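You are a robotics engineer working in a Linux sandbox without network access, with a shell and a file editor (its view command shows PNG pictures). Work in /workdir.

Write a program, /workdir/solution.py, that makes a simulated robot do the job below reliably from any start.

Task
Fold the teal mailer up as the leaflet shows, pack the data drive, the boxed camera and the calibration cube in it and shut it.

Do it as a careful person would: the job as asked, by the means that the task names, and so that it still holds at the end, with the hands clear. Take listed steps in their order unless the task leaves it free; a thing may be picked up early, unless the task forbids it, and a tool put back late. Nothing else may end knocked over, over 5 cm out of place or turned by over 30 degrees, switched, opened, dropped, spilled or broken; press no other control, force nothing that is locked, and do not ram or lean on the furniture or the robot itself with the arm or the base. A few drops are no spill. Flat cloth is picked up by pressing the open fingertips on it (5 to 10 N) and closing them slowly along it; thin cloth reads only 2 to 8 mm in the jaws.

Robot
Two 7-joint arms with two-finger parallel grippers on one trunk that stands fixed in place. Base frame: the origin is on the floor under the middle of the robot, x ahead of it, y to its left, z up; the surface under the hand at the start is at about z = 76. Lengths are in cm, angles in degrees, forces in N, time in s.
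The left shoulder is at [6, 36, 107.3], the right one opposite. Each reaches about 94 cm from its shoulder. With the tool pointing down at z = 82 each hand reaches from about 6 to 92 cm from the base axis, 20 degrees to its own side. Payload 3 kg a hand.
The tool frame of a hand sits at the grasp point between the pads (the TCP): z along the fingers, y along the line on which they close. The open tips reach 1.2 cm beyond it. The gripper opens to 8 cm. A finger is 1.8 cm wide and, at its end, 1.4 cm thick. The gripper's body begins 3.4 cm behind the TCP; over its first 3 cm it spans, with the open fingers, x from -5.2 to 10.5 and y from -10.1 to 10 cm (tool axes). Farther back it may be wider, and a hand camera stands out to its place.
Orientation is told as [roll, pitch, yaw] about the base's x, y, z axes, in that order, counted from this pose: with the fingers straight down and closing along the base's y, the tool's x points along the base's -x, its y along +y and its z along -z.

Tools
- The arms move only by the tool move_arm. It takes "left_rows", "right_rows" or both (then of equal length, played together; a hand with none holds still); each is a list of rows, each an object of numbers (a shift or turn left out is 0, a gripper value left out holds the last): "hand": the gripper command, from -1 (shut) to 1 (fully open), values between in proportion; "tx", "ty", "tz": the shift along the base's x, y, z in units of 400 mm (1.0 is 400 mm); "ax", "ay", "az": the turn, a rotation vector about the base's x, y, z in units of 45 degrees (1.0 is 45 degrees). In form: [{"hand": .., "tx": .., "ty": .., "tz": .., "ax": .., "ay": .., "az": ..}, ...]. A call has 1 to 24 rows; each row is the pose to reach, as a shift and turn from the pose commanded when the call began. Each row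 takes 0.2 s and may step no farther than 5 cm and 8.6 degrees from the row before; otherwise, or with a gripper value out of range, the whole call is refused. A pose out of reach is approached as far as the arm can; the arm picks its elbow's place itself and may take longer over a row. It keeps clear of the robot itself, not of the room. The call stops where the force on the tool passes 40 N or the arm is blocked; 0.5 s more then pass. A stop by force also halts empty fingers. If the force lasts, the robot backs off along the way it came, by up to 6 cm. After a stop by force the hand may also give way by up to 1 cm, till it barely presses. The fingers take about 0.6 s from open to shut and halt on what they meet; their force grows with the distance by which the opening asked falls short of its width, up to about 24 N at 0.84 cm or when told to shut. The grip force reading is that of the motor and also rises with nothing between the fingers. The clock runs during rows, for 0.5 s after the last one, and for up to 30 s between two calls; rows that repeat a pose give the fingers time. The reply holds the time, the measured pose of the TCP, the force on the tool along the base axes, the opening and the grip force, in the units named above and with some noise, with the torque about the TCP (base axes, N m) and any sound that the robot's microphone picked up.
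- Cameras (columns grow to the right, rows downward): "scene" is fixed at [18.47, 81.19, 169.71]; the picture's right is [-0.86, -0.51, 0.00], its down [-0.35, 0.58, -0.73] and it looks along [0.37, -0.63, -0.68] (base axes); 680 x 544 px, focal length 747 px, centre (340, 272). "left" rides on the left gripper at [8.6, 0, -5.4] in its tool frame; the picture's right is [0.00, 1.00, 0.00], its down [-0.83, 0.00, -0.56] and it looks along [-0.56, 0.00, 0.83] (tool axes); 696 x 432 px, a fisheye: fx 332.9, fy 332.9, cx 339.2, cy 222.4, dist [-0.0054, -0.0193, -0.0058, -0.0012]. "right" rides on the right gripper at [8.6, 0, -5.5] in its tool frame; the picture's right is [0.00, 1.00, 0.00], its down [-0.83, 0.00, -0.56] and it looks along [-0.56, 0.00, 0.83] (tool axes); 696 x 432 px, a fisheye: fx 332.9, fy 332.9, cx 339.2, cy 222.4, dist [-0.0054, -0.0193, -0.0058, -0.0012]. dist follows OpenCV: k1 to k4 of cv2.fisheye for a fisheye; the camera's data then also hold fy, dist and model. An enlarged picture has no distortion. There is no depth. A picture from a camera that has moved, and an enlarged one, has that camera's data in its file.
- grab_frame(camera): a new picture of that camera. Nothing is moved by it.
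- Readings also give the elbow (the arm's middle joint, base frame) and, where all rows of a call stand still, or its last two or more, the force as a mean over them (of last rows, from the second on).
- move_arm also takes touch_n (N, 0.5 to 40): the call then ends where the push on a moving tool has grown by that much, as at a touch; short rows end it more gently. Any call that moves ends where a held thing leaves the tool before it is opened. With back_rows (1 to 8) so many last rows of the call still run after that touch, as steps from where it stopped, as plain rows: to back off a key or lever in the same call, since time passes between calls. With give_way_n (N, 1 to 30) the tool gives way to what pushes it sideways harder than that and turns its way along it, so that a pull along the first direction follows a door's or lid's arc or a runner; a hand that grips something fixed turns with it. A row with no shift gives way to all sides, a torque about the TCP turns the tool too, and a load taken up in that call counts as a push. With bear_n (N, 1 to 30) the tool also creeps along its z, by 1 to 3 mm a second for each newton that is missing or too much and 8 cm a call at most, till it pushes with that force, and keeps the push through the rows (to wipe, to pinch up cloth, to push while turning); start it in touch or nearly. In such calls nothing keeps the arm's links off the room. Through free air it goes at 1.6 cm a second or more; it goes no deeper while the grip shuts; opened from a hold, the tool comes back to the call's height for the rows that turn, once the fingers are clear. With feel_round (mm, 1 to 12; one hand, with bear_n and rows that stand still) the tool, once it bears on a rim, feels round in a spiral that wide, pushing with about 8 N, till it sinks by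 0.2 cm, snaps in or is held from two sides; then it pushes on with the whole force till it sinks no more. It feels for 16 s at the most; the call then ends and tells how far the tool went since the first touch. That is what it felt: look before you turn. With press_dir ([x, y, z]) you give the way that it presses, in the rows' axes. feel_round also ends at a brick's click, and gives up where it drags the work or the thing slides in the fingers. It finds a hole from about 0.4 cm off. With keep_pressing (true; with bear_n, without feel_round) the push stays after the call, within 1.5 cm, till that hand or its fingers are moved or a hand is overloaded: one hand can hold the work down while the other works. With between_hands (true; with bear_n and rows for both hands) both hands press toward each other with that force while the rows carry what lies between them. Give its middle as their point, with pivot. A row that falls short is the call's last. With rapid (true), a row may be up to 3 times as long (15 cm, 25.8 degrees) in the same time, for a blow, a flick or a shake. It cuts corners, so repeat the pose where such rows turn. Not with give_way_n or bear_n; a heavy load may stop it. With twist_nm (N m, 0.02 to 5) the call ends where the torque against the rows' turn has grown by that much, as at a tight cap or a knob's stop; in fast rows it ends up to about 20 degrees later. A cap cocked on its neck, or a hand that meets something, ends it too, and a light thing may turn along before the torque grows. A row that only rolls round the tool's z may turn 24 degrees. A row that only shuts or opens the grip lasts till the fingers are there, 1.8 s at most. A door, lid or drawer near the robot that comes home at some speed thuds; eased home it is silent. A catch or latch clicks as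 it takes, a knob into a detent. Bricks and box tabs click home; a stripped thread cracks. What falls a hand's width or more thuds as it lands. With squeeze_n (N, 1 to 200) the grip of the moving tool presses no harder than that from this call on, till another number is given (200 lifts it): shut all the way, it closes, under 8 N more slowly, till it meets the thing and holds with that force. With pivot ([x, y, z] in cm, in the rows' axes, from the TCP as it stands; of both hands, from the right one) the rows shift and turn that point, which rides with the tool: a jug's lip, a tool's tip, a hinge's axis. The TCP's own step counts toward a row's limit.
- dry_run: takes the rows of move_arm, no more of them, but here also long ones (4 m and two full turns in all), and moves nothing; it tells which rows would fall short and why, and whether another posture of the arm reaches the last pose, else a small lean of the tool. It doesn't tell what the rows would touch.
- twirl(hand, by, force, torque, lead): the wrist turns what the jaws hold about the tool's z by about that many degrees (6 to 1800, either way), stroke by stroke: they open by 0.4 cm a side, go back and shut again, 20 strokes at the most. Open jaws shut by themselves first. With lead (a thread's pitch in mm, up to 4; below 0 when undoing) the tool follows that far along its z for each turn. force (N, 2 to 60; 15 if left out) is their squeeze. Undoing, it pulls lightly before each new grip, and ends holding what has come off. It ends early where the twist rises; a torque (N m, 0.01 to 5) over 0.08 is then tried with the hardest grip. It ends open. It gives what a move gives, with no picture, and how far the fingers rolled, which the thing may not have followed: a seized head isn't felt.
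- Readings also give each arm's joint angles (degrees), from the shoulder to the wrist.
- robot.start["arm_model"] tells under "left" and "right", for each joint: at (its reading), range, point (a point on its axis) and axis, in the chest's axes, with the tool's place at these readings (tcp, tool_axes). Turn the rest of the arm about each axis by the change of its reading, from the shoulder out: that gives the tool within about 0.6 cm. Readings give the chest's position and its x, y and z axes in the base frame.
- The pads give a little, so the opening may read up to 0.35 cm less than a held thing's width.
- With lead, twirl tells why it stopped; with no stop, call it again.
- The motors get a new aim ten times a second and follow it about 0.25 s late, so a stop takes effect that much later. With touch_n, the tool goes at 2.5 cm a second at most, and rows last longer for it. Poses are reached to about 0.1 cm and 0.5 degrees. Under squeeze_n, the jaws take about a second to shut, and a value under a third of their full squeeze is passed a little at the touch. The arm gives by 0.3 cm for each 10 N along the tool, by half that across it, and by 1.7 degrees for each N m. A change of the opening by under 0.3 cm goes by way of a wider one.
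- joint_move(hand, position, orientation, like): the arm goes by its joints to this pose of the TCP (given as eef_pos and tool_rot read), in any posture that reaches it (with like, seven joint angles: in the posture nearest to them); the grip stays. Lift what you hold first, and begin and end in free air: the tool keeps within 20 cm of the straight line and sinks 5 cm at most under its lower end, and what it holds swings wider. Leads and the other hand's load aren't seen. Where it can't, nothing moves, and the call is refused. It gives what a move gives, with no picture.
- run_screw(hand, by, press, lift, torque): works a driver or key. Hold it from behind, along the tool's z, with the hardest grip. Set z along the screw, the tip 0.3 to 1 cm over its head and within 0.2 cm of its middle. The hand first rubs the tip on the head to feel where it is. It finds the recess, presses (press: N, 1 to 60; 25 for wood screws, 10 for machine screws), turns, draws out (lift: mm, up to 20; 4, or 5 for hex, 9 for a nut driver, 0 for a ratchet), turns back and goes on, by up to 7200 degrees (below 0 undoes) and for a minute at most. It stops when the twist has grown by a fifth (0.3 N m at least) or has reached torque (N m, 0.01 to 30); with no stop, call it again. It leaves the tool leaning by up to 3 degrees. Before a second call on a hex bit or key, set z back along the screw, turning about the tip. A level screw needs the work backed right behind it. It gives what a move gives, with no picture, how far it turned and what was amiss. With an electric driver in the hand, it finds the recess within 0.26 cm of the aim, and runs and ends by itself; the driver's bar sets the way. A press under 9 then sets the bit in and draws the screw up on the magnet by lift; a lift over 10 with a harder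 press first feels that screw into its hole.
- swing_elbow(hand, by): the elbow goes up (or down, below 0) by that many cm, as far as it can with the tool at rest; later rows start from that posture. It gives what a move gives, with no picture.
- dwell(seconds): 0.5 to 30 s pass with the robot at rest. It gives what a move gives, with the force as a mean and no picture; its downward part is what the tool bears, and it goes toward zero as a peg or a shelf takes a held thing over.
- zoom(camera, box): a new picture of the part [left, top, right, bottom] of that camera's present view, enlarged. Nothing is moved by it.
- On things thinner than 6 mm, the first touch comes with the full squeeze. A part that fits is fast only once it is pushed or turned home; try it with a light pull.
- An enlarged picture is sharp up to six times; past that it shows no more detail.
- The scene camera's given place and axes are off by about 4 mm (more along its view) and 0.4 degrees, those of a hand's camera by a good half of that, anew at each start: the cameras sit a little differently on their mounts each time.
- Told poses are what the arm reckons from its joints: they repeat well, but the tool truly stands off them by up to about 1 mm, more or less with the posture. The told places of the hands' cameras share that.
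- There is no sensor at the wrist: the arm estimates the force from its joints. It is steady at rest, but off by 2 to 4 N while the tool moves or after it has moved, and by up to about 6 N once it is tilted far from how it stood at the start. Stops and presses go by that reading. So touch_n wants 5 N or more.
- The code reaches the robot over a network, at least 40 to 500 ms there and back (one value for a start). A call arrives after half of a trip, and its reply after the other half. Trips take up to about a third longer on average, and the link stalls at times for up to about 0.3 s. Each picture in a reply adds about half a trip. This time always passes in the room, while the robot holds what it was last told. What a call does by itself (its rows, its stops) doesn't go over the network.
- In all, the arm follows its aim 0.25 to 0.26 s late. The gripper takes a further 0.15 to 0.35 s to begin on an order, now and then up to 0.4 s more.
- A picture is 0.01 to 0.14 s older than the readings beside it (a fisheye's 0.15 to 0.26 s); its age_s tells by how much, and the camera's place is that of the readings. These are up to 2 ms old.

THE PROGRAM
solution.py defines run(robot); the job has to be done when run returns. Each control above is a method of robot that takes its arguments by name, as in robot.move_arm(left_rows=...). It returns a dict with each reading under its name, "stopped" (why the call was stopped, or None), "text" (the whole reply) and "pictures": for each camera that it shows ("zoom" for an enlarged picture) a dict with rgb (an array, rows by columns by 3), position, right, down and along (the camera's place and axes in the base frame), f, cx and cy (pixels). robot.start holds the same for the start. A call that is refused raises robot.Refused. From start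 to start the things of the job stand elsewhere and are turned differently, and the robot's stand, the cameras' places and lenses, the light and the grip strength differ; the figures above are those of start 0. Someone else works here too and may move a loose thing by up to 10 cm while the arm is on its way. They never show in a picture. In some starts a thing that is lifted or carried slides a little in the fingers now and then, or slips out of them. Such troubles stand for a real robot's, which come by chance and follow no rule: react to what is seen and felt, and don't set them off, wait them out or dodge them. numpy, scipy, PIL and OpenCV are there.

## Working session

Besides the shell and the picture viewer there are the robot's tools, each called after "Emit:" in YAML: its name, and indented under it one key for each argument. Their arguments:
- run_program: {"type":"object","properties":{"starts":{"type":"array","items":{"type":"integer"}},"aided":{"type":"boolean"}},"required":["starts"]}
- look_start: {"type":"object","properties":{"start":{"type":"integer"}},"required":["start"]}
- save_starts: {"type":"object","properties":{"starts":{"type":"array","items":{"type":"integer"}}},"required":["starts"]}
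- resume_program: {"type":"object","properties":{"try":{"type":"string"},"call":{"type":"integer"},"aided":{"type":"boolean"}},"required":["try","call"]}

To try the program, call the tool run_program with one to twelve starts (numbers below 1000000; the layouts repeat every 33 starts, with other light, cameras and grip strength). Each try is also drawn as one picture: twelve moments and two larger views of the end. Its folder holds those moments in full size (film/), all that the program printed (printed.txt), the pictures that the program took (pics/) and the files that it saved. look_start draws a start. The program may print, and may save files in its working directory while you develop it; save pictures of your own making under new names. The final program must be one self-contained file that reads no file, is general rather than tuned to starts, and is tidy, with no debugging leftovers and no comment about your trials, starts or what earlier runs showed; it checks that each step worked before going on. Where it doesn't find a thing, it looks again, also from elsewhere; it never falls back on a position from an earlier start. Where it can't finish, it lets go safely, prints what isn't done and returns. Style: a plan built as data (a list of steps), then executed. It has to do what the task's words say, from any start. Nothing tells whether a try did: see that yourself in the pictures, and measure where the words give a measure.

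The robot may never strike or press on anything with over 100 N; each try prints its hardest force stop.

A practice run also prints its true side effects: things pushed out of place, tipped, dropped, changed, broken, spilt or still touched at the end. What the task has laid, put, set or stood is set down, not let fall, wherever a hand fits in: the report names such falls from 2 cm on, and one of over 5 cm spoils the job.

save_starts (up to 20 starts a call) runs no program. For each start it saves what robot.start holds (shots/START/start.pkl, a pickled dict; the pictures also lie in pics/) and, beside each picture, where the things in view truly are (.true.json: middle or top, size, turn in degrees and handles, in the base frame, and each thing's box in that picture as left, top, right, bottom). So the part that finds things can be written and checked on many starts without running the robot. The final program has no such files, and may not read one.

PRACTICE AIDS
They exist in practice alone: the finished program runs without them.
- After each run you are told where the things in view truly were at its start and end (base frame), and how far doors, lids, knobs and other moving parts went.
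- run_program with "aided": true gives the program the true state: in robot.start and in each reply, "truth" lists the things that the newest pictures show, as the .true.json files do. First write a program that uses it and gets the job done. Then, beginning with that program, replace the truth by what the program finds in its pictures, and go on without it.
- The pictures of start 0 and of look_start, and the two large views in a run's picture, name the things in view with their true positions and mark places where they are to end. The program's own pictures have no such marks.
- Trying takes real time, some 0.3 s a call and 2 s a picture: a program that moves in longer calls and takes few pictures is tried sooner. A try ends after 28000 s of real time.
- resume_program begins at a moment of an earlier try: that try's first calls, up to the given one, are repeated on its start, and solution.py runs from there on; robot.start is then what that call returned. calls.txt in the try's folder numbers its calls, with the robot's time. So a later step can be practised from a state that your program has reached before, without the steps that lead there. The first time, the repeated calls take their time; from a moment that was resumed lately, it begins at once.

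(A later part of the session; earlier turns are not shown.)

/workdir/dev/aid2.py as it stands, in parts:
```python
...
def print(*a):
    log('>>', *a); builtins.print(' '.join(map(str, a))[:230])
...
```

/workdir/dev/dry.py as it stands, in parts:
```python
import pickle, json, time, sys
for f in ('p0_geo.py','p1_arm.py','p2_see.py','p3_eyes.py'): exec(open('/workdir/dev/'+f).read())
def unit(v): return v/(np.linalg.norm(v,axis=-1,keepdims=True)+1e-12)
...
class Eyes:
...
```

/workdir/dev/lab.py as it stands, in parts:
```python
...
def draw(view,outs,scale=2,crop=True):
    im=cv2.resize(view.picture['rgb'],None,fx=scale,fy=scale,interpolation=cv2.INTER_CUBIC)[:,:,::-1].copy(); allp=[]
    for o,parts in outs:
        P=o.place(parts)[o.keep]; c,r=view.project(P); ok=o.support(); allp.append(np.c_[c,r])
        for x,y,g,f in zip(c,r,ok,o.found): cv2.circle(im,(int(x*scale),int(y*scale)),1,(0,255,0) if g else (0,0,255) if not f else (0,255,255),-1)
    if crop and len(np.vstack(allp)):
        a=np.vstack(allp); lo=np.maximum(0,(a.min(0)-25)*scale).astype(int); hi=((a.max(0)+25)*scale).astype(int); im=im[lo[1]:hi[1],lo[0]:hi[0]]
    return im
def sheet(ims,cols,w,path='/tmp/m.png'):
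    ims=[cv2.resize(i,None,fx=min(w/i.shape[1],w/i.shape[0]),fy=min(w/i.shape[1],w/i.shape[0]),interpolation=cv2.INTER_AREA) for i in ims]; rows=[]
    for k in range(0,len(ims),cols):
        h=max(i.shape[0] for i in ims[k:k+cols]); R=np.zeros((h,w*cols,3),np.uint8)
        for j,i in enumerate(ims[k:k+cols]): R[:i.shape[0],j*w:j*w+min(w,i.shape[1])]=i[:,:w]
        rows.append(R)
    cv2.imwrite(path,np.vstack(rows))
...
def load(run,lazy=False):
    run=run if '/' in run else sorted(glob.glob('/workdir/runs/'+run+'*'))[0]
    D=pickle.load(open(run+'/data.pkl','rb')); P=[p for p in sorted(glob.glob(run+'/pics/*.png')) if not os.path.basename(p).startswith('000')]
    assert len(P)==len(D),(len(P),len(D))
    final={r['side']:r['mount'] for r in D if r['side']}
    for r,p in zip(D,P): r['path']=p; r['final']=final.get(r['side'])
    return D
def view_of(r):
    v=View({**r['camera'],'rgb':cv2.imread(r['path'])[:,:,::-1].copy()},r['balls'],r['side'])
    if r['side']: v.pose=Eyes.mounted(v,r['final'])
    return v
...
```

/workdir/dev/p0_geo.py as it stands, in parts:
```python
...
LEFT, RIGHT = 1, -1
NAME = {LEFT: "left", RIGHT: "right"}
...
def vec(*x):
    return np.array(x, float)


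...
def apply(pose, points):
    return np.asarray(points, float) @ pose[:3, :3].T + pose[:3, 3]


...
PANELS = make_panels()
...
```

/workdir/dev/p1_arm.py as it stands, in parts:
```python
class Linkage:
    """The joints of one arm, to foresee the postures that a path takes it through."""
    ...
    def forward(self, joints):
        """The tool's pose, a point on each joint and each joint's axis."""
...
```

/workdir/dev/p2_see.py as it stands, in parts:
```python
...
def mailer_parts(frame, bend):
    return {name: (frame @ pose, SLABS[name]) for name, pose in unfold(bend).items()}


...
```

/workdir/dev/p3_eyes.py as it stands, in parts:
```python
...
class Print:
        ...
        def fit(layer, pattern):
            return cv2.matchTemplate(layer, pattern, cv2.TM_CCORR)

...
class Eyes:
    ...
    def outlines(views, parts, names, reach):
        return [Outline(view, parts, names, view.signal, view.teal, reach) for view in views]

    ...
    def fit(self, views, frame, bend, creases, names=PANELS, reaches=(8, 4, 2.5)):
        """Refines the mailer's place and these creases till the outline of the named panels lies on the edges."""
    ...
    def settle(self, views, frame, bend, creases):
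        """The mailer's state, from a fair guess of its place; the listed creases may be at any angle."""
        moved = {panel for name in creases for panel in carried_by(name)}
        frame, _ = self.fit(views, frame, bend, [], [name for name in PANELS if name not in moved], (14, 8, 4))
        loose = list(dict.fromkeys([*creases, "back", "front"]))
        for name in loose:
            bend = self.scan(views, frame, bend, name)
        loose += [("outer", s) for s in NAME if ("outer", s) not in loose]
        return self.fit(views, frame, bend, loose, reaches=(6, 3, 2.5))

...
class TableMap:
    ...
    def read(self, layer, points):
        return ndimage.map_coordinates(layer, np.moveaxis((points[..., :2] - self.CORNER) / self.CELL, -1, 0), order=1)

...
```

```bash
cd /workdir/dev; sed -n '/===== break/,/===== stand the front/p' ../runs/064_start3/log.txt | cut -c1-260 | head -40; sed -n '/===== fold the left side/,$p' ../runs/064_start3/log.txt | cut -c1-250 | head -60
```

```text
===== break the creases of the front and back walls
#15 33s press joint L[2.9 11.3 37.9] F[2 -1 -1] g7.99 q6:87 | | d-0.05,-0.23,0.0
#16 36s press L[14.2 7.1 14.6] F[1 -0 -2] g7.99 q6:73 | | d-0.04,-0.23,0.1
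#17 38s press L[14.2 7 14.4] F[2 0 -3] g7.99 q6:73 | | d-0.04,-0.23,0.1
#19 40s press L[14.2 4.9 2.5] F[-0 1 0] g7.99 q6:62 | | d-0.04,-0.23,0.1
#20 42s press L[14.2 5  1.8] F[2 -1 -1] g7.99 q6:62 | | d-0.01,-0.21,0.0 STOP stopped in row 5 (left hand): the force on the tool changed by as much as was asked; the commanded pose now li
#21 44s press L[14.3 5  1.7] F[-7 -2 24] g7.96 q6:62 | | d-0.01,-0.23,0.1
#22 47s tip_base joint L[14.3 5  1.7] F[-8 -2 24] g7.96 q6:62 R[ 2.9 -11.7 37.8] F[-0 -3 0] g7.99 q6:88 | | d-0.00,-0.24,0.1
#23 50s tip_base L[14.3 5  1.7] F[-8 -0 24] g7.96 q6:62 R[-9.7 -3.2 7.5] F[1 -3 1] g0.00 q6:44 cl8.9 | | d0.00,-0.22,0.0
#24 52s find_edge L[14.3 5  1.7] F[-8 -1 26] g7.96 q6:62 R[-9.7 -3.2 2.2] F[1 -2 0] g0.00 q6:42 | | d0.01,-0.22,0.0
#25 54s find_edge L[14.3 5  1.7] F[-7 -1 25] g7.96 q6:62 R[-9.7 -3.2 1.8] F[-1 -3 2] g0.00 q6:42 | | d0.01,-0.21,0.0 STOP stopped in row 5 (right hand): the force on the tool changed by as much as was asked; the commanded pose now l
#26 56s find_edge L[14.3 5  1.7] F[-7 -1 24] g7.96 q6:62 R[-13.5 -3.2  1.9] F[-2 -3 2] g0.00 q6:41 | | d-0.00,-0.20,0.0
#27 57s find_edge L[14.3 5  1.7] F[-7 -1 25] g7.96 q6:62 R[-13.3 -3.3  1.6] F[-2 -3 -0] g0.00 q6:41 | | d-0.00,-0.20,0.0
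#28 59s find_edge L[14.3 5  1.7] F[-7 -1 24] g7.96 q6:62 R[-13.1 -3.3  1.6] F[0 -3 0] g0.00 q6:40 | | d-0.00,-0.20,0.0
#29 60s find_edge L[14.3 5  1.7] F[-7 -1 24] g7.96 q6:62 R[-12.9 -3.3  1.6] F[1 -3 1] g0.00 q6:40 | | d-0.00,-0.20,0.0
#30 62s find_edge L[14.3 5  1.7] F[-6 -1 24] g7.96 q6:62 R[-12.7 -3.3  1.6] F[1 -2 -1] g0.00 q6:40 | | d0.01,-0.20,-0.0
#31 64s find_edge L[14.3 5  1.7] F[-6 -1 23] g7.96 q6:62 R[-12.7 -3.3  1.6] F[-3 -4 2] g0.00 q6:40 | | d0.02,-0.20,-0.0
#32 65s find_edge L[14.3 5  1.7] F[-5 -1 23] g7.96 q6:62 R[-12.6 -3.3  1.6] F[-4 -3 2] g0.00 q6:40 | | d0.07,-0.23,0.1
#33 67s find_edge L[14.4 5  1.7] F[-3 -1 23] g7.96 q6:62 R[-12.5 -3.3  1.6] F[-6 -3 2] g0.00 q6:40 | | d0.11,-0.22,0.0
#34 68s find_edge L[14.5 5  1.7] F[-2 -1 24] g7.96 q6:62 R[-12.4 -3.3  1.6] F[-8 -6 3] g0.00 q6:40 | | d0.24,-0.20,0.2
#35 73s tip_base L[14.6 5.1 1.8] F[-1 1 23] g7.96 q6:62 R[-3.4 -3.3 16.5] F[-4 -7 6] g0.00 q6:52 cl7.8 | F=7 B=58 | d3.02,-0.26,0.3 tilt59
#36 74s tip_base L[14.6 5.1 1.8] F[-1 0 23] g7.96 q6:62 R[-4.2 -3.4 17.3] F[1 -0 0] g0.00 q6:52 cl7.7 | B=19 | d0.60,-0.21,0.3 tilt19
#37 78s tip_base L[14.6 5.1 1.8] F[-0 1 24] g7.96 q6:62 R[-7.1 -2.5 4.3] F[1 -2 1] g7.96 q6:48 | B=16 | d0.51,-0.25,0.3 tilt16
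#38 82s tip_base L[14.6 5.1 1.8] F[1 0 23] g7.96 q6:62 R[1.3 -2.5 15.8] F[-1 -2 -1] g7.96 q6:52 cl7.2 q[-42 74 60 83 -46 62 -92][21 64 52 70 -81 52 18] | F=3 B=59 | d2.98,-0.17,0.3 tilt59 right hand out of reach, approached as far as the arm can: row 14 (row 1
>> break the creases of the front and back walls: right hand out of reach, approached as far as the arm can: row 14 (row 14: the arm would meet the other arm; short by 1.4 cm and 0.0 degrees)
#39 83s let_go L[14.6 5.1 1.8] F[1 -0 23] g7.96 q6:62 cl7.2 | F=3 B=58 | d2.98,-0.17,0.3 tilt59
#40 85s let_go L[14.2 7.3 7 ] F[2 -0 -2] g7.99 q6:66 cl8.9 | F=3 B=40 Lid=4 | d4.26,0.39,5.3 tilt49
#41 87s let_go L[14.1 7.4 30 ] F[-0 -2 -4] g7.99 q6:87 | F=2 B=39 Lid?4 | d4.30,0.29,5.3 tilt49
#42 89s let_go R[1.2 -2.5 15.8] F[1 -2 0] g7.96 q6:52 | F=2 B=39 Lid?4 | d4.21,0.25,5.3 tilt48
#43 91s let_go R[-1.3 -5.1 21.7] F[-0 -3 0] g7.96 q6:54 | B=24 | d2.16,-2.56,10.8
#44 92s let_go R[-1.3 -5.1 29.9] F[1 -1 -1] g7.96 q6:60 | B=24 | d2.17,-2.55,10.7
#45 94s look L[3 11.5 37.8] F[2 -1 0] g7.99 q6:87 R[ 2.9 -11.5 37.8] F[-2 -0 1] g7.96 q6:86 | B?24 | d2.17,-2.55,10.7
#48 102s press L[14.2 6.9 14.5] F[1 1 -2] g7.99 q6:67 | B=24 | d-0.11,-0.16,-0.0
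#49 104s press L[14.2 6.8 14.5] F[1 1 -1] g7.99 q6:67 | B=24 | d-0.11,-0.16,-0.0
#51 106s press L[14.2 4.9 2.6] F[1 0 0] g7.99 q6:57 | B=24 | d0.43,-0.19,-0.3 tilt23
#52 108s press L[14.2 4.9 1.8] F[0 -1 -0] g7.99 q6:56 | B=24 | d0.43,-0.19,-0.3 tilt24 STOP stopped in row 5 (left hand): the force on the tool changed by as much as was asked; the commanded pose now li
#53 110s press L[14.2 4.9 1.8] F[-8 -2 23] g7.99 q6:56 | B=24 | d0.43,-0.19,-0.3 tilt24
#54 115s tip_base L[14.2 4.9 1.8] F[-7 -2 22] g7.99 q6:56 R[-7.1 -2.5 4.3] F[-0 -1 0] g7.96 q6:38 | B=17 Rfe=-2 | d0.21,-0.13,-0.3 tilt18
#55 120s tip_base L[14.3 4.9 1.7] F[-7 -2 25] g7.99 q6:56 R[2.5 -2.4 16.4] F[-2 -3 0] g7.96 q6:45 | F=3 B=64 | d3.29,-0.16,-0.3 tilt65
#56 124s tip_base L[14.3 4.9 1.7] F[-7 -1 24] g7.99 q6:56 R[-1 -2.4 14.9] F[-1 -1 0] g0.30 q6:43 | B=64 | d3.29,-0.16,-0.3 tilt65
===== fold the left side wall over and lock it
#162 468s unhold R[-0.2 -18.5  2.8] F[-1 -2 0] g7.99 q6:50 | F=82 B=77 Lid=12 Lfe?159 Lbe?90 Rfe=94 Rbe=90 | d-0.21,-0.11,0.1
#163 470s unhold R[-0.2 -18.6  8.8] F[0 -2 -1] g7.99 q6:54 | F=82 B=77 Lid=12 Lfe?159 Lbe?90 Rfe=94 Rbe=90 | d-0.21,-0.11,0.1
#164 472s unhold R[-2.1 -27.2 23.2] F[1 -0 1] g7.99 q6:64 | F=82 B?77 Lid=12 Lfe?159 Lbe?90 Rfe=94 Rbe=90 | d-0.21,-0.12,0.1
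#165 474s unhold R[ 3 -11.5 37.8] F[3 1 -2] g7.99 q6:81 | F=82 B=77 Lid=12 Lfe=93 Lbe=90 Rfe=94 Rbe=90 | d-0.21,-0.10,0.3
#168 490s side_wall L[-2.1 27.2 23.2] F[0 -1 -1] g7.99 q6:87 R[-5.8 -6.7 13.4] F[-1 -3 2] g4.00 q6:54 | F=82 B=77 Lid=12 Lfe=93 Lbe?90 Rfe=94 Rbe=90 | d-0.12,-0.03,0.1
#169 492s side_wall R[-5.7 -6.6 13.4] F[-1 -1 1] g4.00 q6:54 | F=82 B=77 Lid=12 Lfe=93 Lbe?90 Rfe=94 Rbe=90 | d-0.12,-0.03,0.1
#171 494s side_wall R[-5.8 -6.6 4.5] F[0 -1 2] g4.00 q6:47 | F=82 B=77 Lid=12 Lfe=93 Lbe=90 Rfe=94 Rbe=90 | d-0.12,-0.03,0.1
#172 496s side_wall R[-5.8 -6.6 4.5] F[-1 -2 0] g0.30 q6:47 | F=89 B=77 Lid=11 Lfe=93 Lbe=90 Rfe=94 Rbe=90 | d-0.12,-0.08,0.1
#173 499s side_wall L[0 28.5 15.2] F[2 1 -0] g5.22 q6:68 | F=88 B=77 Lid=11 Lfe=93 Lbe?90 Rfe=94 Rbe=90 | d-0.11,-0.06,-0.0
#174 501s side_wall R[-5.8 -8.3 5.2] F[1 -3 -0] g0.30 q6:26 | F=88 B=77 Lid?11 Lfe=93 Lbe?90 Rfe=94 Rbe=89 Ro=19 | d-0.15,-0.67,0.7 tilt20
#175 503s side_wall L[0.1 23.6 9.2] F[-1 -1 -2] g5.22 q6:56 | F=89 B=77 Lid?11 Lfe?93 Lbe?90 Rfe=94 Rbe=89 Ro=19 | d-0.05,-0.67,-0.3 tilt20
#176 508s side_wall L[0.1 20.3 9 ] F[1 1 -2] g5.18 q6:54 R[-5.8 -6.6 4.5] F[-1 -3 0] g0.30 q6:46 | F=89 B?77 Lid?11 Lfe=93 Lbe=90 Lo=46 Lt=10 Li=9 Rfe=94 Rbe=89 Ro=6 | d-0.08,-0.12,0.1
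#177 510s side_wall L[-0 13.5 11.4] F[-3 1 0] g5.18 q6:61 cl8.5 | F=88 B?77 Lid?11 Lfe=93 Lbe=90 Lo=84 Lt=7 Li=6 Rfe=94 Rbe=89 Ro=6 | d-0.04,-0.12,0.1
#178 514s side_wall L[-0.1 7.3 7.4] F[-0 0 2] g5.18 q6:59 cl3.2 | F=88 B=78 Lid?11 Lfe=94 Lbe=99 Lo=91 Lt=70 Li=23 Rfe=94 Rbe=89 Ro=6 | d-0.01,-0.15,-0.2
#179 519s side_wall L[-0.2 8.9 3.8] F[-0 -4 -3] g1.29 q6:56 cl4.2 | F=88 B=79 Lid?11 Lfe=90 Lbe=90 Lo=90 Lt=57 Li=116 Rfe=94 Rbe=89 Ro=6 | d-0.06,0.23,0.7 tilt2
#180 521s latch L[-0.1 9  3.8] F[-0 -1 -3] g1.07 q6:56 cl4.3 | F=88 B=80 Lid?11 Lfe=90 Lbe=90 Lo=90 Lt=55 Li=121 Rfe=94 Rbe=89 Ro=6 | d-0.06,0.13,0.7 tilt2
#181 523s latch L[-0.1 9  3.8] F[-1 1 -4] g0.89 q6:56 cl4.2 | F=88 B=81 Lid?11 Lfe=90 Lbe=90 Lo=90 Lt=58 Li=122 Rfe=94 Rbe=89 Ro=6 | d-0.06,0.13,0.7 tilt2
#182 524s latch L[-0.1 9  3.8] F[-0 0 -4] g0.89 q6:56 cl4.2 | F=88 B=81 Lid?11 Lfe=90 Lbe=90 Lo=90 Lt=58 Li=121 Rfe=94 Rbe=89 Ro=6 | d-0.06,0.13,0.7 tilt1
#183 526s latch L[-0.1 9  3.2] F[-2 0 8] g0.89 q6:56 cl4.2 | F=88 B=81 Lid?11 Lfe=90 Lbe=90 Lo=90 Lt=60 Li=120 Rfe=94 Rbe=89 Ro=6 | d-0.11,-0.02,0.4
#184 528s latch L[-0.1 9  3.2] F[-3 2 22] g0.89 q6:56 cl4.3 | F=88 B=81 Lid?11 Lfe=90 Lbe=90 Lo=90 Lt=60 Li=120 Rfe=94 Rbe=89 Ro=6 | d-0.11,-0.05,0.4
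#185 530s latch L[-0.1 9  3.3] F[0 -1 -1] g3.00 q6:55 cl4.2 | F=88 B=82 Lid?11 Lfe=90 Lbe=89 Lo=89 Lt=56 Li=110 Rfe=94 Rbe=89 Ro=6 | d-0.08,-0.02,0.2
#186 532s latch L[-0.1 9  4.4] F[1 -3 -3] g3.00 q6:56 cl4.2 | F=88 B=82 Lid?11 Lfe=90 Lbe=89 Lo=89 Lt=52 Li=109 Rfe=94 Rbe=89 Ro=6 | d-0.06,0.03,-0.3 tilt1
#187 533s latch L[-0.1 9  4.4] F[1 -3 -3] g3.00 q6:56 cl4.2 | F=88 B=82 Lid?11 Lfe=90 Lbe=89 Lo=89 Lt=52 Li=109 Rfe=94 Rbe=89 Ro=6 | d-0.11,0.00,0.4
#188 534s latch L[-0.1 9  4 ] F[1 -1 1] g3.00 q6:56 cl4.2 | F=88 B=82 Lid?11 Lfe=90 Lbe=89 Lo=89 Lt=54 Li=109 Rfe=94 Rbe=89 Ro=6 | d-0.11,-0.05,0.4
#189 536s latch L[-0.1 9  4 ] F[3 1 -1] g0.89 q6:56 cl4.2 | F=88 B=82 Lid?11 Lfe=90 Lbe=90 Lo=90 Lt=58 Li=122 Rfe=94 Rbe=89 Ro=6 | d-0.11,-0.02,0.4
#190 538s latch L[-0.1 9  4 ] F[2 0 -1] g0.89 q6:56 cl4.1 | F=88 B=82 Lid?11 Lfe=90 Lbe=90 Lo=90 Lt=58 Li=121 Rfe=94 Rbe=89 Ro=6 | d-0.11,-0.02,0.4
#191 540s latch L[-0.1 9  3.8] F[-2 -0 20] g0.89 q6:55 cl4.2 | F=88 B=82 Lid?11 Lfe=90 Lbe=90 Lo=90 Lt=59 Li=120 Rfe=94 Rbe=89 Ro=6 | d-0.08,-0.05,0.2
#192 542s latch L[-0.1 8.9 3.8] F[-2 -0 20] g0.89 q6:55 cl4.1 | F=88 B=82 Lid?11 Lfe=90 Lbe=90 Lo=90 Lt=60 Li=120 Rfe=94 Rbe=89 Ro=6 | d-0.08,-0.07,0.0
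#193 544s latch L[-0.1 8.9 3.8] F[-1 -2 -0] g3.00 q6:55 cl4.1 | F=88 B=82 Lid?11 Lfe=90 Lbe=89 Lo=89 Lt=55 Li=108 Rfe=94 Rbe=89 Ro=6 | d-0.08,-0.02,0.2
#194 546s latch L[-0.2 9  5 ] F[1 -2 -2] g3.00 q6:56 cl4.2 | F=88 B=82 Lid?11 Lfe=90 Lbe=89 Lo=89 Lt=50 Li=105 Rfe=94 Rbe=89 Ro=6 | d-0.11,-0.02,0.4
#195 547s latch L[-0.2 9  5 ] F[1 -2 -2] g3.00 q6:56 cl4.1 | F=88 B=82 Lid?11 Lfe=90 Lbe=89 Lo=89 Lt=50 Li=105 Rfe=94 Rbe=89 Ro=6 | d-0.11,-0.02,0.4
#196 548s latch L[-0.1 9  4 ] F[0 -1 1] g3.00 q6:55 cl4.1 | F=88 B=82 Lid?11 Lfe=90 Lbe=89 Lo=89 Lt=55 Li=108 Rfe=94 Rbe=89 Ro=6 | d-0.08,-0.02,0.2
#197 550s latch L[-0.1 9  3.9] F[1 -1 -0] g0.89 q6:55 cl4.1 | F=88 B=82 Lid?11 Lfe=90 Lbe=90 Lo=90 Lt=58 Li=122 Rfe=94 Rbe=89 Ro=6 | d-0.11,-0.02,0.4
#198 551s latch L[-0.1 9  3.9] F[0 -1 -0] g0.89 q6:55 cl4.1 | F=88 B=82 Lid?11 Lfe=90 Lbe=90 Lo=90 Lt=58 Li=121 Rfe=94 Rbe=89 Ro=6 | d-0.11,-0.02,0.4
#199 553s latch L[-0.1 9  3.8] F[-5 4 24] g0.89 q6:56 cl4.2 | F=88 B=82 Lid?11 Lfe=90 Lbe=90 Lo=90 Lt=59 Li=120 Rfe=94 Rbe=89 Ro=6 | d-0.11,-0.02,0.4
#200 556s latch L[-0.1 9  3.8] F[-2 1 17] g0.89 q6:55 cl4.1 | F=88 B=82 Lid?11 Lfe=90 Lbe=90 Lo=90 Lt=60 Li=120 Rfe=94 Rbe=89 Ro=6 | d-0.11,-0.05,0.4
#201 558s latch L[-0.1 8.9 3.8] F[1 0 -0] g3.00 q6:55 cl4.1 | F=88 B=82 Lid?11 Lfe=90 Lbe=89 Lo=89 Lt=55 Li=108 Rfe=94 Rbe=89 Ro=6 | d-0.08,-0.02,0.2
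#202 559s latch L[-0.1 9  5.1] F[2 -2 -3] g3.00 q6:56 cl4.2 | F=88 B=82 Lid?11 Lfe=90 Lbe=89 Lo=89 Lt=50 Li=105 Rfe=94 Rbe=89 Ro=6 | d-0.11,0.03,0.5
#203 560s latch L[-0.1 9  5.1] F[2 -3 -3] g3.00 q6:56 cl4.2 | F=88 B=82 Lid?11 Lfe=90 Lbe=89 Lo=89 Lt=50 Li=105 Rfe=94 Rbe=89 Ro=6 | d-0.11,-0.02,0.4
#204 562s latch L[-0.1 9  8.9] F[0 -1 -3] g2.96 q6:58 cl4.3 | F=88 B?82 Lid?11 Lfe=90 Lbe=87 Lo=52 Lt=35 Li=72 Rfe=94 Rbe=89 Ro=6 | d-0.08,-0.06,0.1
#205 564s side_wall R[-5.8 -6.6 4.5] F[-1 -0 1] g4.00 q6:47 cl4.3 | F=86 B?82 Lid?11 Lfe=90 Lbe=87 Lo=52 Lt=35 Li=72 Rfe=94 Rbe=89 Ro=6 | d-0.08,-0.06,0.1
#206 565s side_wall R[-5.8 -6.7 6.5] F[1 -0 1] g4.00 q6:48 cl4.5 | F=86 B?82 Lid=11 Lfe=90 Lbe=87 Lo=52 Lt=35 Li=72 Rfe=94 Rbe=89 Ro=6 | d-0.08,-0.06,0.1
#207 567s side_wall R[-5.8 -6.6 12.5] F[-1 -0 2] g4.00 q6:52 cl4.9 | F=86 B=82 Lid=11 Lfe=90 Lbe=87 Lo=52 Lt=35 Li=72 Rfe=94 Rbe?89 Ro?6 | d-0.11,-0.08,-0.2
#208 570s side_wall L[-2 27.2 23.1] F[0 -1 -2] g2.96 q6:82 R[-2 -27.1 23.1] F[-1 1 -1] g4.00 q6:62 | F?86 B?82 Lid?11 Lfe=90 Lbe?87 Lo=52 Lt=35 Li=72 Rfe=94 Rbe?89 Ro=6 | d-0.06,-0.07,0.1
#209 573s look L[3 11.5 37.9] F[1 1 -3] g7.99 q6:88 R[ 2.9 -11.4 37.9] F[-1 1 -1] g7.99 q6:80 | F?86 B?82 Lid=11 Lfe=90 Lbe=87 Lo=52 Lt=35 Li=72 Rfe=94 Rbe=89 Ro?6 | d-0.06,-0.07,-0.3
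#212 590s side_wall L[-1.9 27.2 23.2] F[2 -0 -1] g7.99 q6:82 R[-5.7 -6.7 13.6] F[1 -2 1] g4.00 q6:52 | F=86 B=82 Lid=11 Lfe=90 Lbe?87 Lo?52 Lt?35 Li?72 Rfe=94 Rbe=89 Ro=6 | d-0.11,-0.00,0.2
#213 592s side_wall R[-5.9 -6.5 13.5] F[-0 -4 1] g4.00 q6:52 | F=86 B=82 Lid=11 Lfe=90 Lbe?87 Lo?52 Lt?35 Li?72 Rfe=94 Rbe=89 Ro=6 | d-0.11,-0.00,0.2
#215 594s side_wall R[-5.9 -6.5 4.5] F[-1 -2 -0] g4.00 q6:46 | F=86 B=82 Lid=11 Lfe=90 Lbe?87 Lo?52 Lt?35 Li=72 Rfe=94 Rbe=89 Ro=6 | d-0.11,-0.00,0.2
#216 596s side_wall R[-5.9 -6.5 4.5] F[0 -2 0] g0.30 q6:46 | F=88 B=82 Lid=11 Lfe=90 Lbe?87 Lo?52 Lt?35 Li=72 Rfe=94 Rbe=89 Ro=6 | d-0.13,-0.00,-0.1
#217 600s side_wall L[0.1 28.5 15.1] F[-1 -1 -2] g5.22 q6:63 | F=88 B=81 Lid=11 Lfe=90 Lbe?87 Lo?52 Lt?35 Li=72 Rfe=94 Rbe=89 Ro=6 | d-0.13,-0.00,-0.1
#218 602s side_wall R[-5.8 -8.3 5.2] F[-0 -2 -0] g0.30 q6:24 | F=88 B=81 Lid=11 Lfe=90 Lbe?87 Lo?52 Lt?35 Li=72 Rfe=94 Rbe=89 Ro=19 | d-0.17,-0.71,-0.2 tilt20
#219 604s side_wall L[0.2 23.6 9.1] F[2 1 -1] g5.22 q6:50 | F=88 B=81 Lid=11 Lfe?90 Lbe?87 Lo=52 Lt=35 Li?72 Rfe=94 Rbe=89 Ro=19 | d-0.18,-0.61,-0.2 tilt20
#220 608s side_wall L[0.1 20.2 8.9] F[-0 -1 -2] g5.22 q6:48 R[-5.8 -6.6 4.5] F[-1 -2 -1] g0.30 q6:45 | F=88 B?81 Lid?11 Lfe=90 Lbe=87 Lo=52 Lt=35 Li=72 Rfe=94 Rbe=89 Ro=7 | d-0.13,-0.06,0.5
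#221 611s side_wall L[0.1 13.5 11.4] F[0 -0 -1] g5.22 q6:54 cl8.4 | F=88 B?81 Lid?11 Lfe=90 Lbe=87 Lo=52 Lt=35 Li=72 Rfe=94 Rbe=89 Ro=7 | d-0.17,-0.00,0.2
#222 615s side_wall L[-0.1 7.3 7.4] F[-0 3 2] g5.22 q6:51 cl3.0 | F=89 B=81 Lid?11 Lfe=90 Lbe=89 Lo=53 Lt=39 Li=78 Rfe=94 Rbe=89 Ro=7 | d-0.21,-0.01,0.1
#223 617s side_wall L[0 7.3 7.2] F[-0 1 -2] g6.47 q6:53 cl2.5 | F=88 B=81 Lid?11 Lfe=90 Lbe=87 Lo=46 Lt=43 Li=74 Rfe=94 Rbe=89 Ro=7 | d-0.06,0.04,0.3 STOP stopped in row 7 (left hand): the force on the tool passed its limit at 45 N (the readings are 
>> fold the left side wall over and lock it: stopped in row 7 (left hand): the force on the tool passed its limit at 45 N (the readings are from after the stop); the commanded pose is now the measured one
#224 619s let_go L[-0  7.2 7.1] F[-0 -0 -1] g7.96 q6:52 cl2.6 | F=88 B=81 Lid?11 Lfe=90 Lbe=90 Lo=43 Lt=38 Li=76 Rfe=94 Rbe=89 Ro=7 | d-0.11,-0.01,0.1
#225 620s let_go L[-0.6 6.9 14.1] F[1 2 -2] g7.96 q6:57 cl2.3 | F=88 B?81 Lid=11 Lfe=90 Lbe?90 Lo?43 Lt=35 Li=72 Rfe=94 Rbe=89 Ro=7 | d-0.04,0.01,-0.0
```

```bash
cd /workdir/dev; sed -n '/===== break/,/===== stand the front/p' ../runs/064_start3/log.txt | cut -c1-200 | tail -n +41; echo;  sed -n '/===== stand the front/,/^#.*front_wall/p' ../runs/064_start9/log.txt | cut -c1-200 | head -12; grep -B6 "^>> stand" ../runs/064_start9/log.txt | cut -c1-200;  grep -B4 "^>> fold" ../runs/064_start9/log.txt | cut -c1-330
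```

```text
#57 125s tip_base L[14.3 4.9 1.7] F[-7 -2 24] g7.99 q6:56 R[-1 -2.4 14.9] F[-1 0 0] g0.30 q6:43 | B=64 | d3.29,-0.16,-0.3 tilt65
#58 134s tip_base dwell L[14.3 4.9 1.7] F[-6 -2 25] g7.99 q6:56 | B=64 | d3.29,-0.16,-0.3 tilt65
#59 136s tip_base L[14.3 4.9 1.7] F[-5 -2 24] g7.99 q6:56 R[-3.6 -2.5 12.9] F[0 -7 3] g0.30 q6:43 | F=26 B=45 | d1.77,-0.19,-0.3 tilt46
#60 138s tip_base L[14.2 4.9 2.5] F[-1 -1 -1] g7.99 q6:57 | F=27 B=45 | d1.77,-0.19,-0.3 tilt46
#61 139s tip_base L[14.2 4.9 3.5] F[1 -1 -2] g7.99 q6:57 | F=27 B=45 | d1.77,-0.19,-0.3 tilt46
#62 142s tip_base L[-2.1 27.1 23.2] F[1 -1 -2] g7.99 q6:71 | F=27 B=45 | d1.77,-0.19,-0.3 tilt46
#63 146s tip_base R[-5.7 -2.4 5 ] F[-0 -3 2] g0.30 q6:42 | F=89 B=31 | d0.01,-0.16,0.1
#64 148s drag R[-5.6 -2.5 5.2] F[0 -4 2] g0.30 q6:42 | F=88 B=30 | d0.02,-0.18,-0.3 tilt1
#65 153s drag L[-2 27.2 23.2] F[-0 0 -1] g7.99 q6:58 R[-5.7 -2.4 5.3] F[-0 -3 2] g0.30 q6:33 | F=88 B=30 | d-0.10,-0.20,0.0 tilt2
#66 154s drag R[-5.7 -2.4 5 ] F[-2 -2 4] g0.30 q6:33 | F=90 B=30 | d-0.05,-0.20,-0.2
#67 156s press L[-0.1 20.4 14.5] F[-1 1 1] g7.99 q6:41 | F=90 B=30 | d-0.05,-0.19,-0.2
#68 157s press L[-0 20.4 14.5] F[-1 0 0] g7.99 q6:41 | F=90 B=30 | d-0.05,-0.18,-0.2
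#70 160s press L[-0 18.4 2.4] F[0 -0 -0] g7.99 q6:26 | F=90 B=30 | d-0.05,-0.19,-0.2
#71 162s press L[-0 18.4 1.7] F[-0 -1 1] g7.99 q6:25 | F=89 B=29 | d-0.05,-0.20,-0.2 STOP stopped in row 5 (left hand): the force on the tool changed by as much as was asked; the commanded pose now li
#72 164s press L[-0 18.4 1.6] F[-4 -1 20] g7.99 q6:25 | F=89 B=29 | d-0.05,-0.20,-0.2
#73 165s drag L[-0 18.4 1.6] F[-4 -2 19] g7.99 q6:25 R[-5.8 -2.4 5 ] F[2 -3 2] g7.99 q6:33 | F=52 B=29 | d-0.05,-0.20,-0.2
#74 167s drag L[-0 18.4 1.6] F[-3 -1 19] g7.99 q6:25 R[-5.7 -2.5 7 ] F[-1 -2 -1] g7.99 q6:34 | F=52 B=29 | d-0.05,-0.20,-0.2
#75 168s drag L[-0 18.4 1.6] F[-2 -0 18] g7.99 q6:25 R[-5.8 -2.5 13 ] F[-1 -4 -0] g7.99 q6:39 | F=52 B=29 | d-0.05,-0.20,-0.2
#76 171s drag L[-0 18.4 1.6] F[-4 -0 22] g7.99 q6:25 R[-1.9 -27.1 23.2] F[-1 -2 0] g7.99 q6:60 | F=52 B=29 | d-0.05,-0.21,-0.2
#77 174s look L[-0 18.4 1.6] F[-4 0 20] g7.99 q6:25 R[ 3 -11.4 37.8] F[-1 -2 1] g7.99 q6:79 | F=52 B=29 | d-0.02,-0.21,-0.0
---- True at [50.98 16.79] -0.0 err 0.04,-0.01,-0.1 true F=52 B=29 || est F=52 B=29 []
===== stand the front wall up

===== stand the front wall up
#59 129s unhold L[-0.2 18.3 2.7] F[2 0 2] g8.00 q6:26 | F=51 B=29 | d0.02,0.01,0.1
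#60 130s unhold L[-0.2 18.3 8.7] F[1 -1 -1] g8.00 q6:32 | F=51 B=29 | d0.02,0.01,0.1
#61 132s unhold L[-2 27.2 23.3] F[-1 -0 -2] g8.00 q6:54 | F=51 B=29 | d0.02,0.01,0.1
#62 135s unhold L[3 11.5 37.9] F[1 0 -1] g8.00 q6:72 | F?51 B?29 | d0.00,-0.00,0.0
#65 140s press R[-0 -20.2 14.4] F[2 -1 1] g8.00 q6:62 | F=51 B=29 | d-0.00,-0.01,-0.1
#66 141s press R[ 0 -20.3 14.4] F[2 -1 -0] g8.00 q6:62 | F=51 B=29 | d-0.00,-0.01,-0.1
#68 144s press R[ 0 -18.3  2.5] F[1 0 -1] g8.00 q6:54 | F=51 B=29 | d-0.00,-0.01,-0.1
#69 146s press R[ 0 -18.3  1.4] F[2 0 6] g8.00 q6:53 | F=51 B=29 | d-0.00,-0.01,-0.1
>> stand the front wall up: the hand did not meet the card
#70 147s let_go R[ 0 -18.3  1.4] F[1 0 6] g8.00 q6:53 | F=51 B=29 | d-0.00,-0.01,-0.1
#71 149s let_go R[-0 -19.4  8 ] F[0 -1 -1] g8.00 q6:57 | F=51 B=29 | d-0.00,-0.03,-0.1
#61 132s unhold L[-2 27.2 23.3] F[-1 -0 -2] g8.00 q6:54 | F=51 B=29 | d0.02,0.01,0.1
#62 135s unhold L[3 11.5 37.9] F[1 0 -1] g8.00 q6:72 | F?51 B?29 | d0.00,-0.00,0.0
#65 140s press R[-0 -20.2 14.4] F[2 -1 1] g8.00 q6:62 | F=51 B=29 | d-0.00,-0.01,-0.1
#66 141s press R[ 0 -20.3 14.4] F[2 -1 -0] g8.00 q6:62 | F=51 B=29 | d-0.00,-0.01,-0.1
#68 144s press R[ 0 -18.3  2.5] F[1 0 -1] g8.00 q6:54 | F=51 B=29 | d-0.00,-0.01,-0.1
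#69 146s press R[ 0 -18.3  1.4] F[2 0 6] g8.00 q6:53 | F=51 B=29 | d-0.00,-0.01,-0.1
>> stand the front wall up: the hand did not meet the card
#113 270s ear L[0.2 18.3 1.6] F[-4 -1 20] g8.00 q6:26 R[1.4 -5.2 3.9] F[0 -2 2] g8.00 q6:50 | F=84 B=90 Lid?3 Lbe=-11 Rbe=88 | d0.03,0.01,-0.1
#114 273s ear L[0.2 18.3 1.6] F[-3 -0 20] g8.00 q6:26 R[2.7 -0.9 3.8] F[-1 -1 -1] g8.00 q6:53 cl6.5 | F=84 B=76 Lid=3 Lbe=-11 Rbe=152 | d0.03,0.01,-0.1
#115 279s ear dwell L[0.2 18.3 1.6] F[-3 -0 19] g8.00 q6:26 cl6.6 | F=84 B=75 Lid=3 Lbe=-11 Rbe=152 | d0.06,0.01,0.1
#116 281s ear L[0.2 18.3 1.6] F[-3 -1 19] g8.00 q6:26 R[0.1 -3.8 9.1] F[1 1 -0] g8.00 q6:54 cl8.4 q[ -5  32  2 123  14  26 -107][14 58 44 80 -68 54 81] | F=84 B=75 Lid=3 Lbe=-11 Rbe=89 | d0.06,0.02,0.1 right hand out of reach, approached as far as the arm can: row 7 (row 7: the arm would meet the other arm; short by 1.8 cm and 0
>> fold the right back ear in: right hand out of reach, approached as far as the arm can: row 7 (row 7: the arm would meet the other arm; short by 1.8 cm and 0.0 degrees)
```

```bash
cd /workdir/dev; ls ../runs/064_start9; sed -n 116,119p ../runs/064_start9/calls.txt | cut -c1-300; python - <<'E'
exec(open('/workdir/dev/lab.py').read())
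for n,ql,qr in [(3,[-42,74,60,83,-46,62,-92],[21,64,52,70,-81,52,18]),(9,[-5,32,2,123,14,26,-107],[14,58,44,80,-68,54,81])]:
    S=pickle.load(open(f'/workdir/shots/{n}/start.pkl','rb')); K={h:Linkage(S['arm_model'][NAME[h]],S['chest position']) for h in NAME}
    P={}
    for h,q in((1,ql),(-1,qr)):
        T,pts,ax=K[h].forward(vec(*q)); P[h]=[pts[0],pts[3],pts[4],apply(T,(0,0,-22)),apply(T,(0,0,-6)),T[:3,3]]; print(n,h,pts.round(0).tolist(),T[:3,3])
    N=['upper','fore','w','flange','fing']
    out=[]
    for i in range(5):
        for j in range(5):
            a=np.linspace(P[1][i],P[1][i+1],30); b=np.linspace(P[-1][j],P[-1][j+1],30); d=np.linalg.norm(a[:,None]-b,axis=2); k=np.unravel_index(d.argmin(),d.shape)
            out.append((round(d.min(),1),'L'+N[i],round(k[0]/29,1),'R'+N[j],round(k[1]/29,1)))
    print(sorted(out)[:6])
E
```

```text
calls.txt
data.pkl
film
film.png
log.txt
pics
printed.txt
snaps.pkl
solution.py
states.pkl
116 281.2 s move_arm
117 282.3 s move_arm
118 284.1 s move_arm
119 286.2 s move_arm
3 1 [[6.0, 36.0, 107.0], [6.0, 36.0, 107.0], [29.0, 56.0, 116.0], [34.0, 52.0, 112.0], [69.0, 40.0, 98.0], [69.0, 40.0, 98.0], [76.0, 33.0, 88.0]] [74.3  29.87 78.26]
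3 -1 [[6.0, -36.0, 107.0], [6.0, -36.0, 107.0], [33.0, -26.0, 121.0], [32.0, -19.0, 117.0], [49.0, 15.0, 107.0], [49.0, 15.0, 107.0], [54.0, 26.0, 100.0]] [58.35 28.15 91.39]
[(np.float64(16.4), 'Lfore', np.float64(0.9), 'Rfing', np.float64(0.9)), (np.float64(16.7), 'Lw', np.float64(0.0), 'Rfing', np.float64(1.0)), (np.float64(16.8), 'Lfore', np.float64(0.8), 'Rflange', np.float64(1.0)), (np.float64(18.3), 'Lflange', np.float64(0.8), 'Rfing', np.float64(1.0)), (np.float64(18.3), 'Lw', np.float64(0.0), 'Rflange', np.float64(1.0)), (np.float64(18.7), 'Lfing', np.float64(0.0), 'Rfing', np.float64(1.0))]
9 1 [[6.0, 36.0, 107.0], [6.0, 36.0, 107.0], [23.0, 37.0, 134.0], [30.0, 38.0, 130.0], [53.0, 39.0, 98.0], [53.0, 39.0, 98.0], [62.0, 40.0, 88.0]] [61.88 38.39 77.6 ]
9 -1 [[6.0, -36.0, 107.0], [6.0, -36.0, 107.0], [32.0, -30.0, 124.0], [34.0, -23.0, 119.0], [53.0, 8.0, 105.0], [53.0, 8.0, 105.0], [58.0, 16.0, 95.0]] [62.12 16.11 85.81]
[(np.float64(22.5), 'Lfore', np.float64(1.0), 'Rflange', np.float64(0.4)), (np.float64(22.5), 'Lw', np.float64(0.0), 'Rflange', np.float64(0.4)), (np.float64(22.7), 'Lfore', np.float64(0.8), 'Rw', np.float64(1.0)), (np.float64(23.1), 'Lfing', np.float64(0.1), 'Rfing', np.float64(1.0)), (np.float64(23.1), 'Lflange', np.float64(1.0), 'Rfing', np.float64(1.0)), (np.float64(23.5), 'Lw', np.float64(0.0), 'Rw', np.float64(1.0))]
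```

```bash
cd /workdir/dev; for n in 3 4; do sed -n '/===== stand the back/,/===== fold/p' ../runs/064_start$n/log.txt | cut -c1-200 | sed 's/R\[.*q6:[0-9]* |/|/' | head -14; done; grep -h "^----" ../runs/064_start*/log.txt | grep -o "true.*||" | grep -o "B=[0-9]* Lid=[0-9]*" | sort | uniq -c
```

```text
===== stand the back wall up
#99 231s back_wall L[22.2 3.1 14.3] F[3 -1 1] g7.99 q6:69 | F=86 B?29 Lfe?-7 Rfe=-7 | d-0.25,-0.11,0.1
#100 237s back_wall L[-2.7 -0.9 20.8] F[1 1 -1] g7.99 q6:62 | F=86 B?29 Lid=25 T=3 Lfe?-7 Rfe=-7 | d-0.38,-0.14,0.8 tilt1
#101 243s back_wall L[-0.2 -0.9 6.4] F[3 -3 8] g7.96 q6:81 | F=86 B=138 Lid=12 Lfe?-7 Rfe=-7 Rbe=-5 | d-0.38,-0.13,0.5
#102 245s back_wall L[-1 -0.9 5.5] F[8 -3 18] g7.96 q6:68 | F=86 B=143 Lid=17 Lfe?-7 Rfe=-7 Rbe=-13 | d-0.38,-0.13,0.5
#103 254s back_wall dwell | F=85 B=146 Lid=13 Lfe?-7 Rfe=-7 Rbe=-22 | d-0.43,-0.13,0.6
#104 260s back_wall L[-10.3 -0.9 18.1] F[1 -2 -1] g7.99 q6:74 | F=84 B?146 Lid=16 Lfe?-7 Rfe=-7 Rbe=-10 | d-0.71,-0.12,1.2
#105 264s back_wall L[8.6 0.5 27.2] F[1 -1 -3] g7.99 q6:72 | F?84 B=82 Lid=12 Lfe?-7 Rfe=-7 Rbe=-10 | d-0.72,-0.12,1.3
#106 266s look L[3 11.5 37.8] F[2 -1 -2] g7.99 q6:86 | F=84 B=82 Lid=12 Lfe?-7 Rfe=-7 Rbe=-10 | d-0.72,-0.11,1.3
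---- True at [51.16 16.94] -0.5 err 0.20,0.14,-0.2 true F=84 B=82 Lid=12 Lfe?-7 Rfe=-7 Rbe=-10 || est F=85 B=89 Lbe=-14 Rbe=-14 []
===== fold the right back ear in
===== stand the back wall up
#80 164s back_wall L[22.1 3.2 14 ] F[-0 -1 1] g8.00 q6:64 | F?85 B=29 | d0.04,-0.08,-0.1
#81 170s back_wall L[-2.7 -0.8 20.9] F[1 0 2] g8.00 q6:53 | F=85 B?29 Lid=8 | d-0.00,-0.11,0.3 tilt3
#82 175s back_wall L[-0.2 -0.8 6.4] F[2 2 9] g7.93 q6:78 | F=85 B=141 Lid=4 Rbe=-10 | d0.14,-0.07,-0.4
#83 177s back_wall L[-1 -0.8 5.5] F[8 1 17] g7.96 q6:64 | F=85 B=146 Lid=13 Rbe=-19 | d0.06,-0.07,-0.1
#84 186s back_wall dwell | F=84 B=148 Lid=9 Rbe=-28 | d0.04,-0.07,-0.1
#85 191s back_wall L[-10.3 -0.8 18.1] F[-1 0 0] g8.00 q6:69 | F=84 B?148 Lid=4 Rbe=-13 | d-0.37,-0.00,1.1
#86 196s back_wall L[8.5 0.6 27.2] F[1 1 0] g8.00 q6:64 | F?84 B=88 Rbe=-13 | d-0.36,0.01,1.1
#87 198s look L[3 11.5 37.9] F[0 -0 0] g8.00 q6:79 | F=84 B=88 Rbe=-13 | d-0.37,-0.00,1.1
---- True at [53.44 24.21] -0.2 err -0.25,0.07,-0.2 true F=84 B=88 Rbe=-13 || est F=83 B=89 Lbe=-14 Rbe=-14 []
===== fold the right back ear in
      1 B=75 Lid=2
      3 B=75 Lid=3
      5 B=77 Lid=12
      1 B=82 Lid=12
      1 B=87 Lid=3
      1 B=88 Lid=3
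```

```bash
cd /workdir/dev; cat tm.py
```

```text
exec(open('/workdir/dev/lab.py').read())
from multiprocessing import Pool
SH={k:(k[0].upper() if isinstance(k,str) else 'LR'[k[1]<0]+''.join(w[0] for w in k[0].split())) for k in CREASES}; SH['lid']='Lid'
def groups(D):
    G=[]
    for i,r in enumerate(D):
        if r['by'][1]!='look': continue
        if G and G[-1][-1]==i-1 and D[i-1]['n']==r['n']-1: G[-1].append(i)
        else: G.append([i])
    return G
def true_ang(D,i):
    a={**dict.fromkeys(CREASES,0.),**D[i]['ang']}
    for k in a:
        if 'ear' in k[0] and a[k]>110:
            a[k]=next((r['ang'][k] for r in D[i:] if r['ang'].get(k,999)<110),91)
    return a
def one(job):
    run,g,mode=job; D=load(run); r=D[g[-1]]; V=[view_of(D[i]) for i in g]; E=Eyes(None,None); F,B=r['belief']; T=true_ang(D,g[-1]); cre=r.get('creases',())
    prev=[x for x in groups(D) if x[-1]<g[0]]; P=true_ang(D,prev[-1][-1]) if prev else dict.fromkeys(CREASES,0.)
    B={k:(P[k] if B[k]>110 else B[k]) for k in B}
    if r['by'][0]=='carry_out' and 'break the' in r['step'] and run[:3]=='061' and run[-1]!='1': return False,'rocked'
    rng=np.random.default_rng(g[0])
    if 'side wall' in r['step'] and r['by'][0]=='carry_out': s=1 if 'left' in r['step'] else -1; cre=[('outer',s)]
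    if mode=='stale':
        for k in cre: B=bent_to(B,k,P[k])
    if mode=='moved': F=shift(*rng.uniform(-7,7,2),0)@F@rz(rng.uniform(-20,20))
    t=time.time(); F2,B2=E.measure(V,F,B,cre) or (F@shift(99,0,0),B); d=inv(r['frame'])@F2
    e=' '.join(f"{SH[k]}{T[k]:.0f}{B2[k]-T[k]:+.1f}" for k in CREASES if k in cre or k in('front','back') or abs(B2[k]-T[k])>8)
    bad=max(abs(d[0,3]),abs(d[1,3]))>.25 or abs(heading(d))>.9 or any(abs(B2[k]-T[k])>(4 if k not in('back','lid') else 1.5) for k in set(cre)|{'front','back'})
    return bad,f"{run[-7:]} {g} {r['step'][:22]:22} d{d[0,3]:.2f},{d[1,3]:.2f},{heading(d):.1f} {e} sup{E.support(V,F2,B2):.2f} {time.time()-t:.1f}s"+(' <<<' if bad else '')
if __name__=='__main__':
    mode,show=sys.argv[1:3]; J=[(run,g,mode) for run in sys.argv[3:] for g in groups(load(run))]
    with Pool(2) as p: R=p.map(one,J,1)
    for bad,s in R:
        if bad or show=='all': print(s)
    print(sum(b for b,_ in R),'of',len(R))
```

```bash
cd /workdir/dev; python - <<'E'
s=open('p3_eyes.py').read()
s=s.replace('''        loose += [("outer", s) for s in NAME if ("outer", s) not in loose]
        return self.fit(views, frame, bend, loose, reaches=(6, 3, 2.5))''','''        loose += [name for name in ("lid", ("outer", LEFT), ("outer", RIGHT)) if name not in loose]
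        return self.fit(views, frame, bend, loose, reaches=(6, 4, 3, 2.5))''')
open('p3_eyes.py','w').write(s)
s=open('tm.py').read()
s=s.replace("k in('front','back') or","k in('front','back','lid') or").replace("(4 if k not in('back','lid') else 1.5) for k in set(cre)|{'front','back'})","(5 if k not in('back','lid') else 2.2) for k in set(cre)|{'front','back','lid'})").replace(">.25 or",">.33 or")
open('tm.py','w').write(s)
E
export OMP_NUM_THREADS=1; time python tm.py plain all 064_start3 | cut -c1-170;  python tm.py plain bad 064_start7 064_start10 064_start9 | cut -c1-170
```

```text
_start3 [8, 9] break the creases of t d0.07,0.16,-0.1 F1-1.0 B24-1.4 Lid-1+2.0 sup0.90 4.8s
_start3 [12] break the creases of t d0.05,-0.01,-0.1 F52-0.0 B29+0.7 Lid-0-0.6 sup0.89 2.8s
_start3 [13, 14] stand the front wall u d0.10,0.08,-0.0 F52-0.1 B29-0.4 Lid-0+0.3 sup0.88 2.5s
_start3 [16] stand the front wall u d0.23,0.13,0.0 F86-0.2 B29+1.0 Lid-0-0.6 sup0.84 1.9s
_start3 [17] stand the back wall up d0.18,0.03,-0.2 F84+0.8 B82+3.6 Lid12-5.3 Lbe0-14.3 sup0.64 7.0s <<<
_start3 [18, 19] fold the right back ea d0.08,0.07,-0.2 F84+0.8 B82+0.7 Lid12-0.6 sup0.73 3.2s
_start3 [21] fold the right back ea d-0.02,-0.03,-0.1 F83+0.9 B77-0.7 Lid12+1.2 Rbe90-0.4 sup0.75 1.9s
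_start3 [22] fold the right front e d0.05,-0.02,0.0 F81+1.0 B77-0.3 Lid12+0.8 Rfe94-0.3 sup0.79 1.4s
_start3 [23, 24] fold the left back ear d0.05,0.02,-0.1 F81+1.0 B77-0.0 Lid12+0.1 sup0.75 2.8s
_start3 [26] fold the left back ear d0.19,0.10,-0.2 F81+0.8 B77-0.1 Lid12+0.5 Lbe90-0.0 sup0.79 1.5s
_start3 [27] fold the left front ea d0.21,0.13,-0.1 F82+0.7 B77-0.0 Lid12+0.4 Lfe93-0.0 sup0.82 1.7s
_start3 [28, 29] fold the left side wal d0.11,0.03,-0.3 F82+0.7 B77+0.0 Lid12+0.3 sup0.79 2.3s
_start3 [31, 32] fold the left side wal d0.09,0.06,0.1 F86+1.0 B82+0.5 Lid11-0.5 Lo52+0.6 Lt35+15.6 Li72-17.4 sup0.77 2.8s
_start3 [34, 35] fold the left side wal d0.11,-0.02,0.0 F86+1.1 B81+0.8 Lid11-1.0 Lo43+1.8 Lt35+9.1 Li72-24.3 sup0.72 2.6s
1 of 14
_start7 [53, 54] fold the left wing in  d0.23,-0.20,0.4 F88-0.6 B86-0.4 Lid1+0.9 Lw92-9.5 sup0.62 10.7s <<<
_start7 [56, 57] fold the left wing in  d0.15,-0.18,0.4 F88-0.1 B86-0.2 Lid1+0.5 Lw95-11.2 sup0.62 11.0s <<<
_start7 [63, 64] shut the lid with the  d0.12,0.34,0.0 F88+2.6 B90+0.3 Lid92-0.9 T88-3.5 sup0.81 2.6s <<<
start10 [9] break the creases of t d0.42,-0.17,0.1 F52-3.3 B29+3.4 Lid-0-2.8 sup0.85 1.0s <<<
start10 [10] stand the front wall u d0.40,-0.18,0.3 F87-2.2 B28+3.6 Lid-0-2.7 Lfe-11+11.0 Rfe-11+11.0 sup0.78 1.0s <<<
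start10 [50, 51] pack the calibration c d-0.01,0.22,0.3 F88+1.2 B86-1.8 Lid1+2.2 sup0.62 9.6s <<<
start10 [53, 54] fold the left wing in  d0.20,-0.22,0.1 F88-0.4 B86+0.1 Lid0+0.4 Lw90-6.0 sup0.65 11.1s <<<
start10 [56, 57] fold the left wing in  d0.14,-0.30,-0.1 F88-0.5 B86+0.1 Lid0+0.4 Lw94-6.4 sup0.66 10.9s <<<
8 of 65
real	0m21.556s
user	0m32.724s
sys	0m1.474s
```

```bash
cd /workdir/dev; cat > /tmp/v.py <<'E'
exec(open('/workdir/dev/lab.py').read())
ims=[]; E=Eyes(None,None)
for run,g in [('064_start7',(53,54)),('064_start10',(53,54))]:
    D=load(run)
    for i in g:
        r=D[i]; v=view_of(r); parts=mailer_parts(r['frame'],r['ang']); o=E.outlines([v],parts,PANELS,3)[0]; ims.append(draw(v,[(o,parts)],3))
sheet(ims,2,620)
E
python /tmp/v.py
```

```text
(no output)
```

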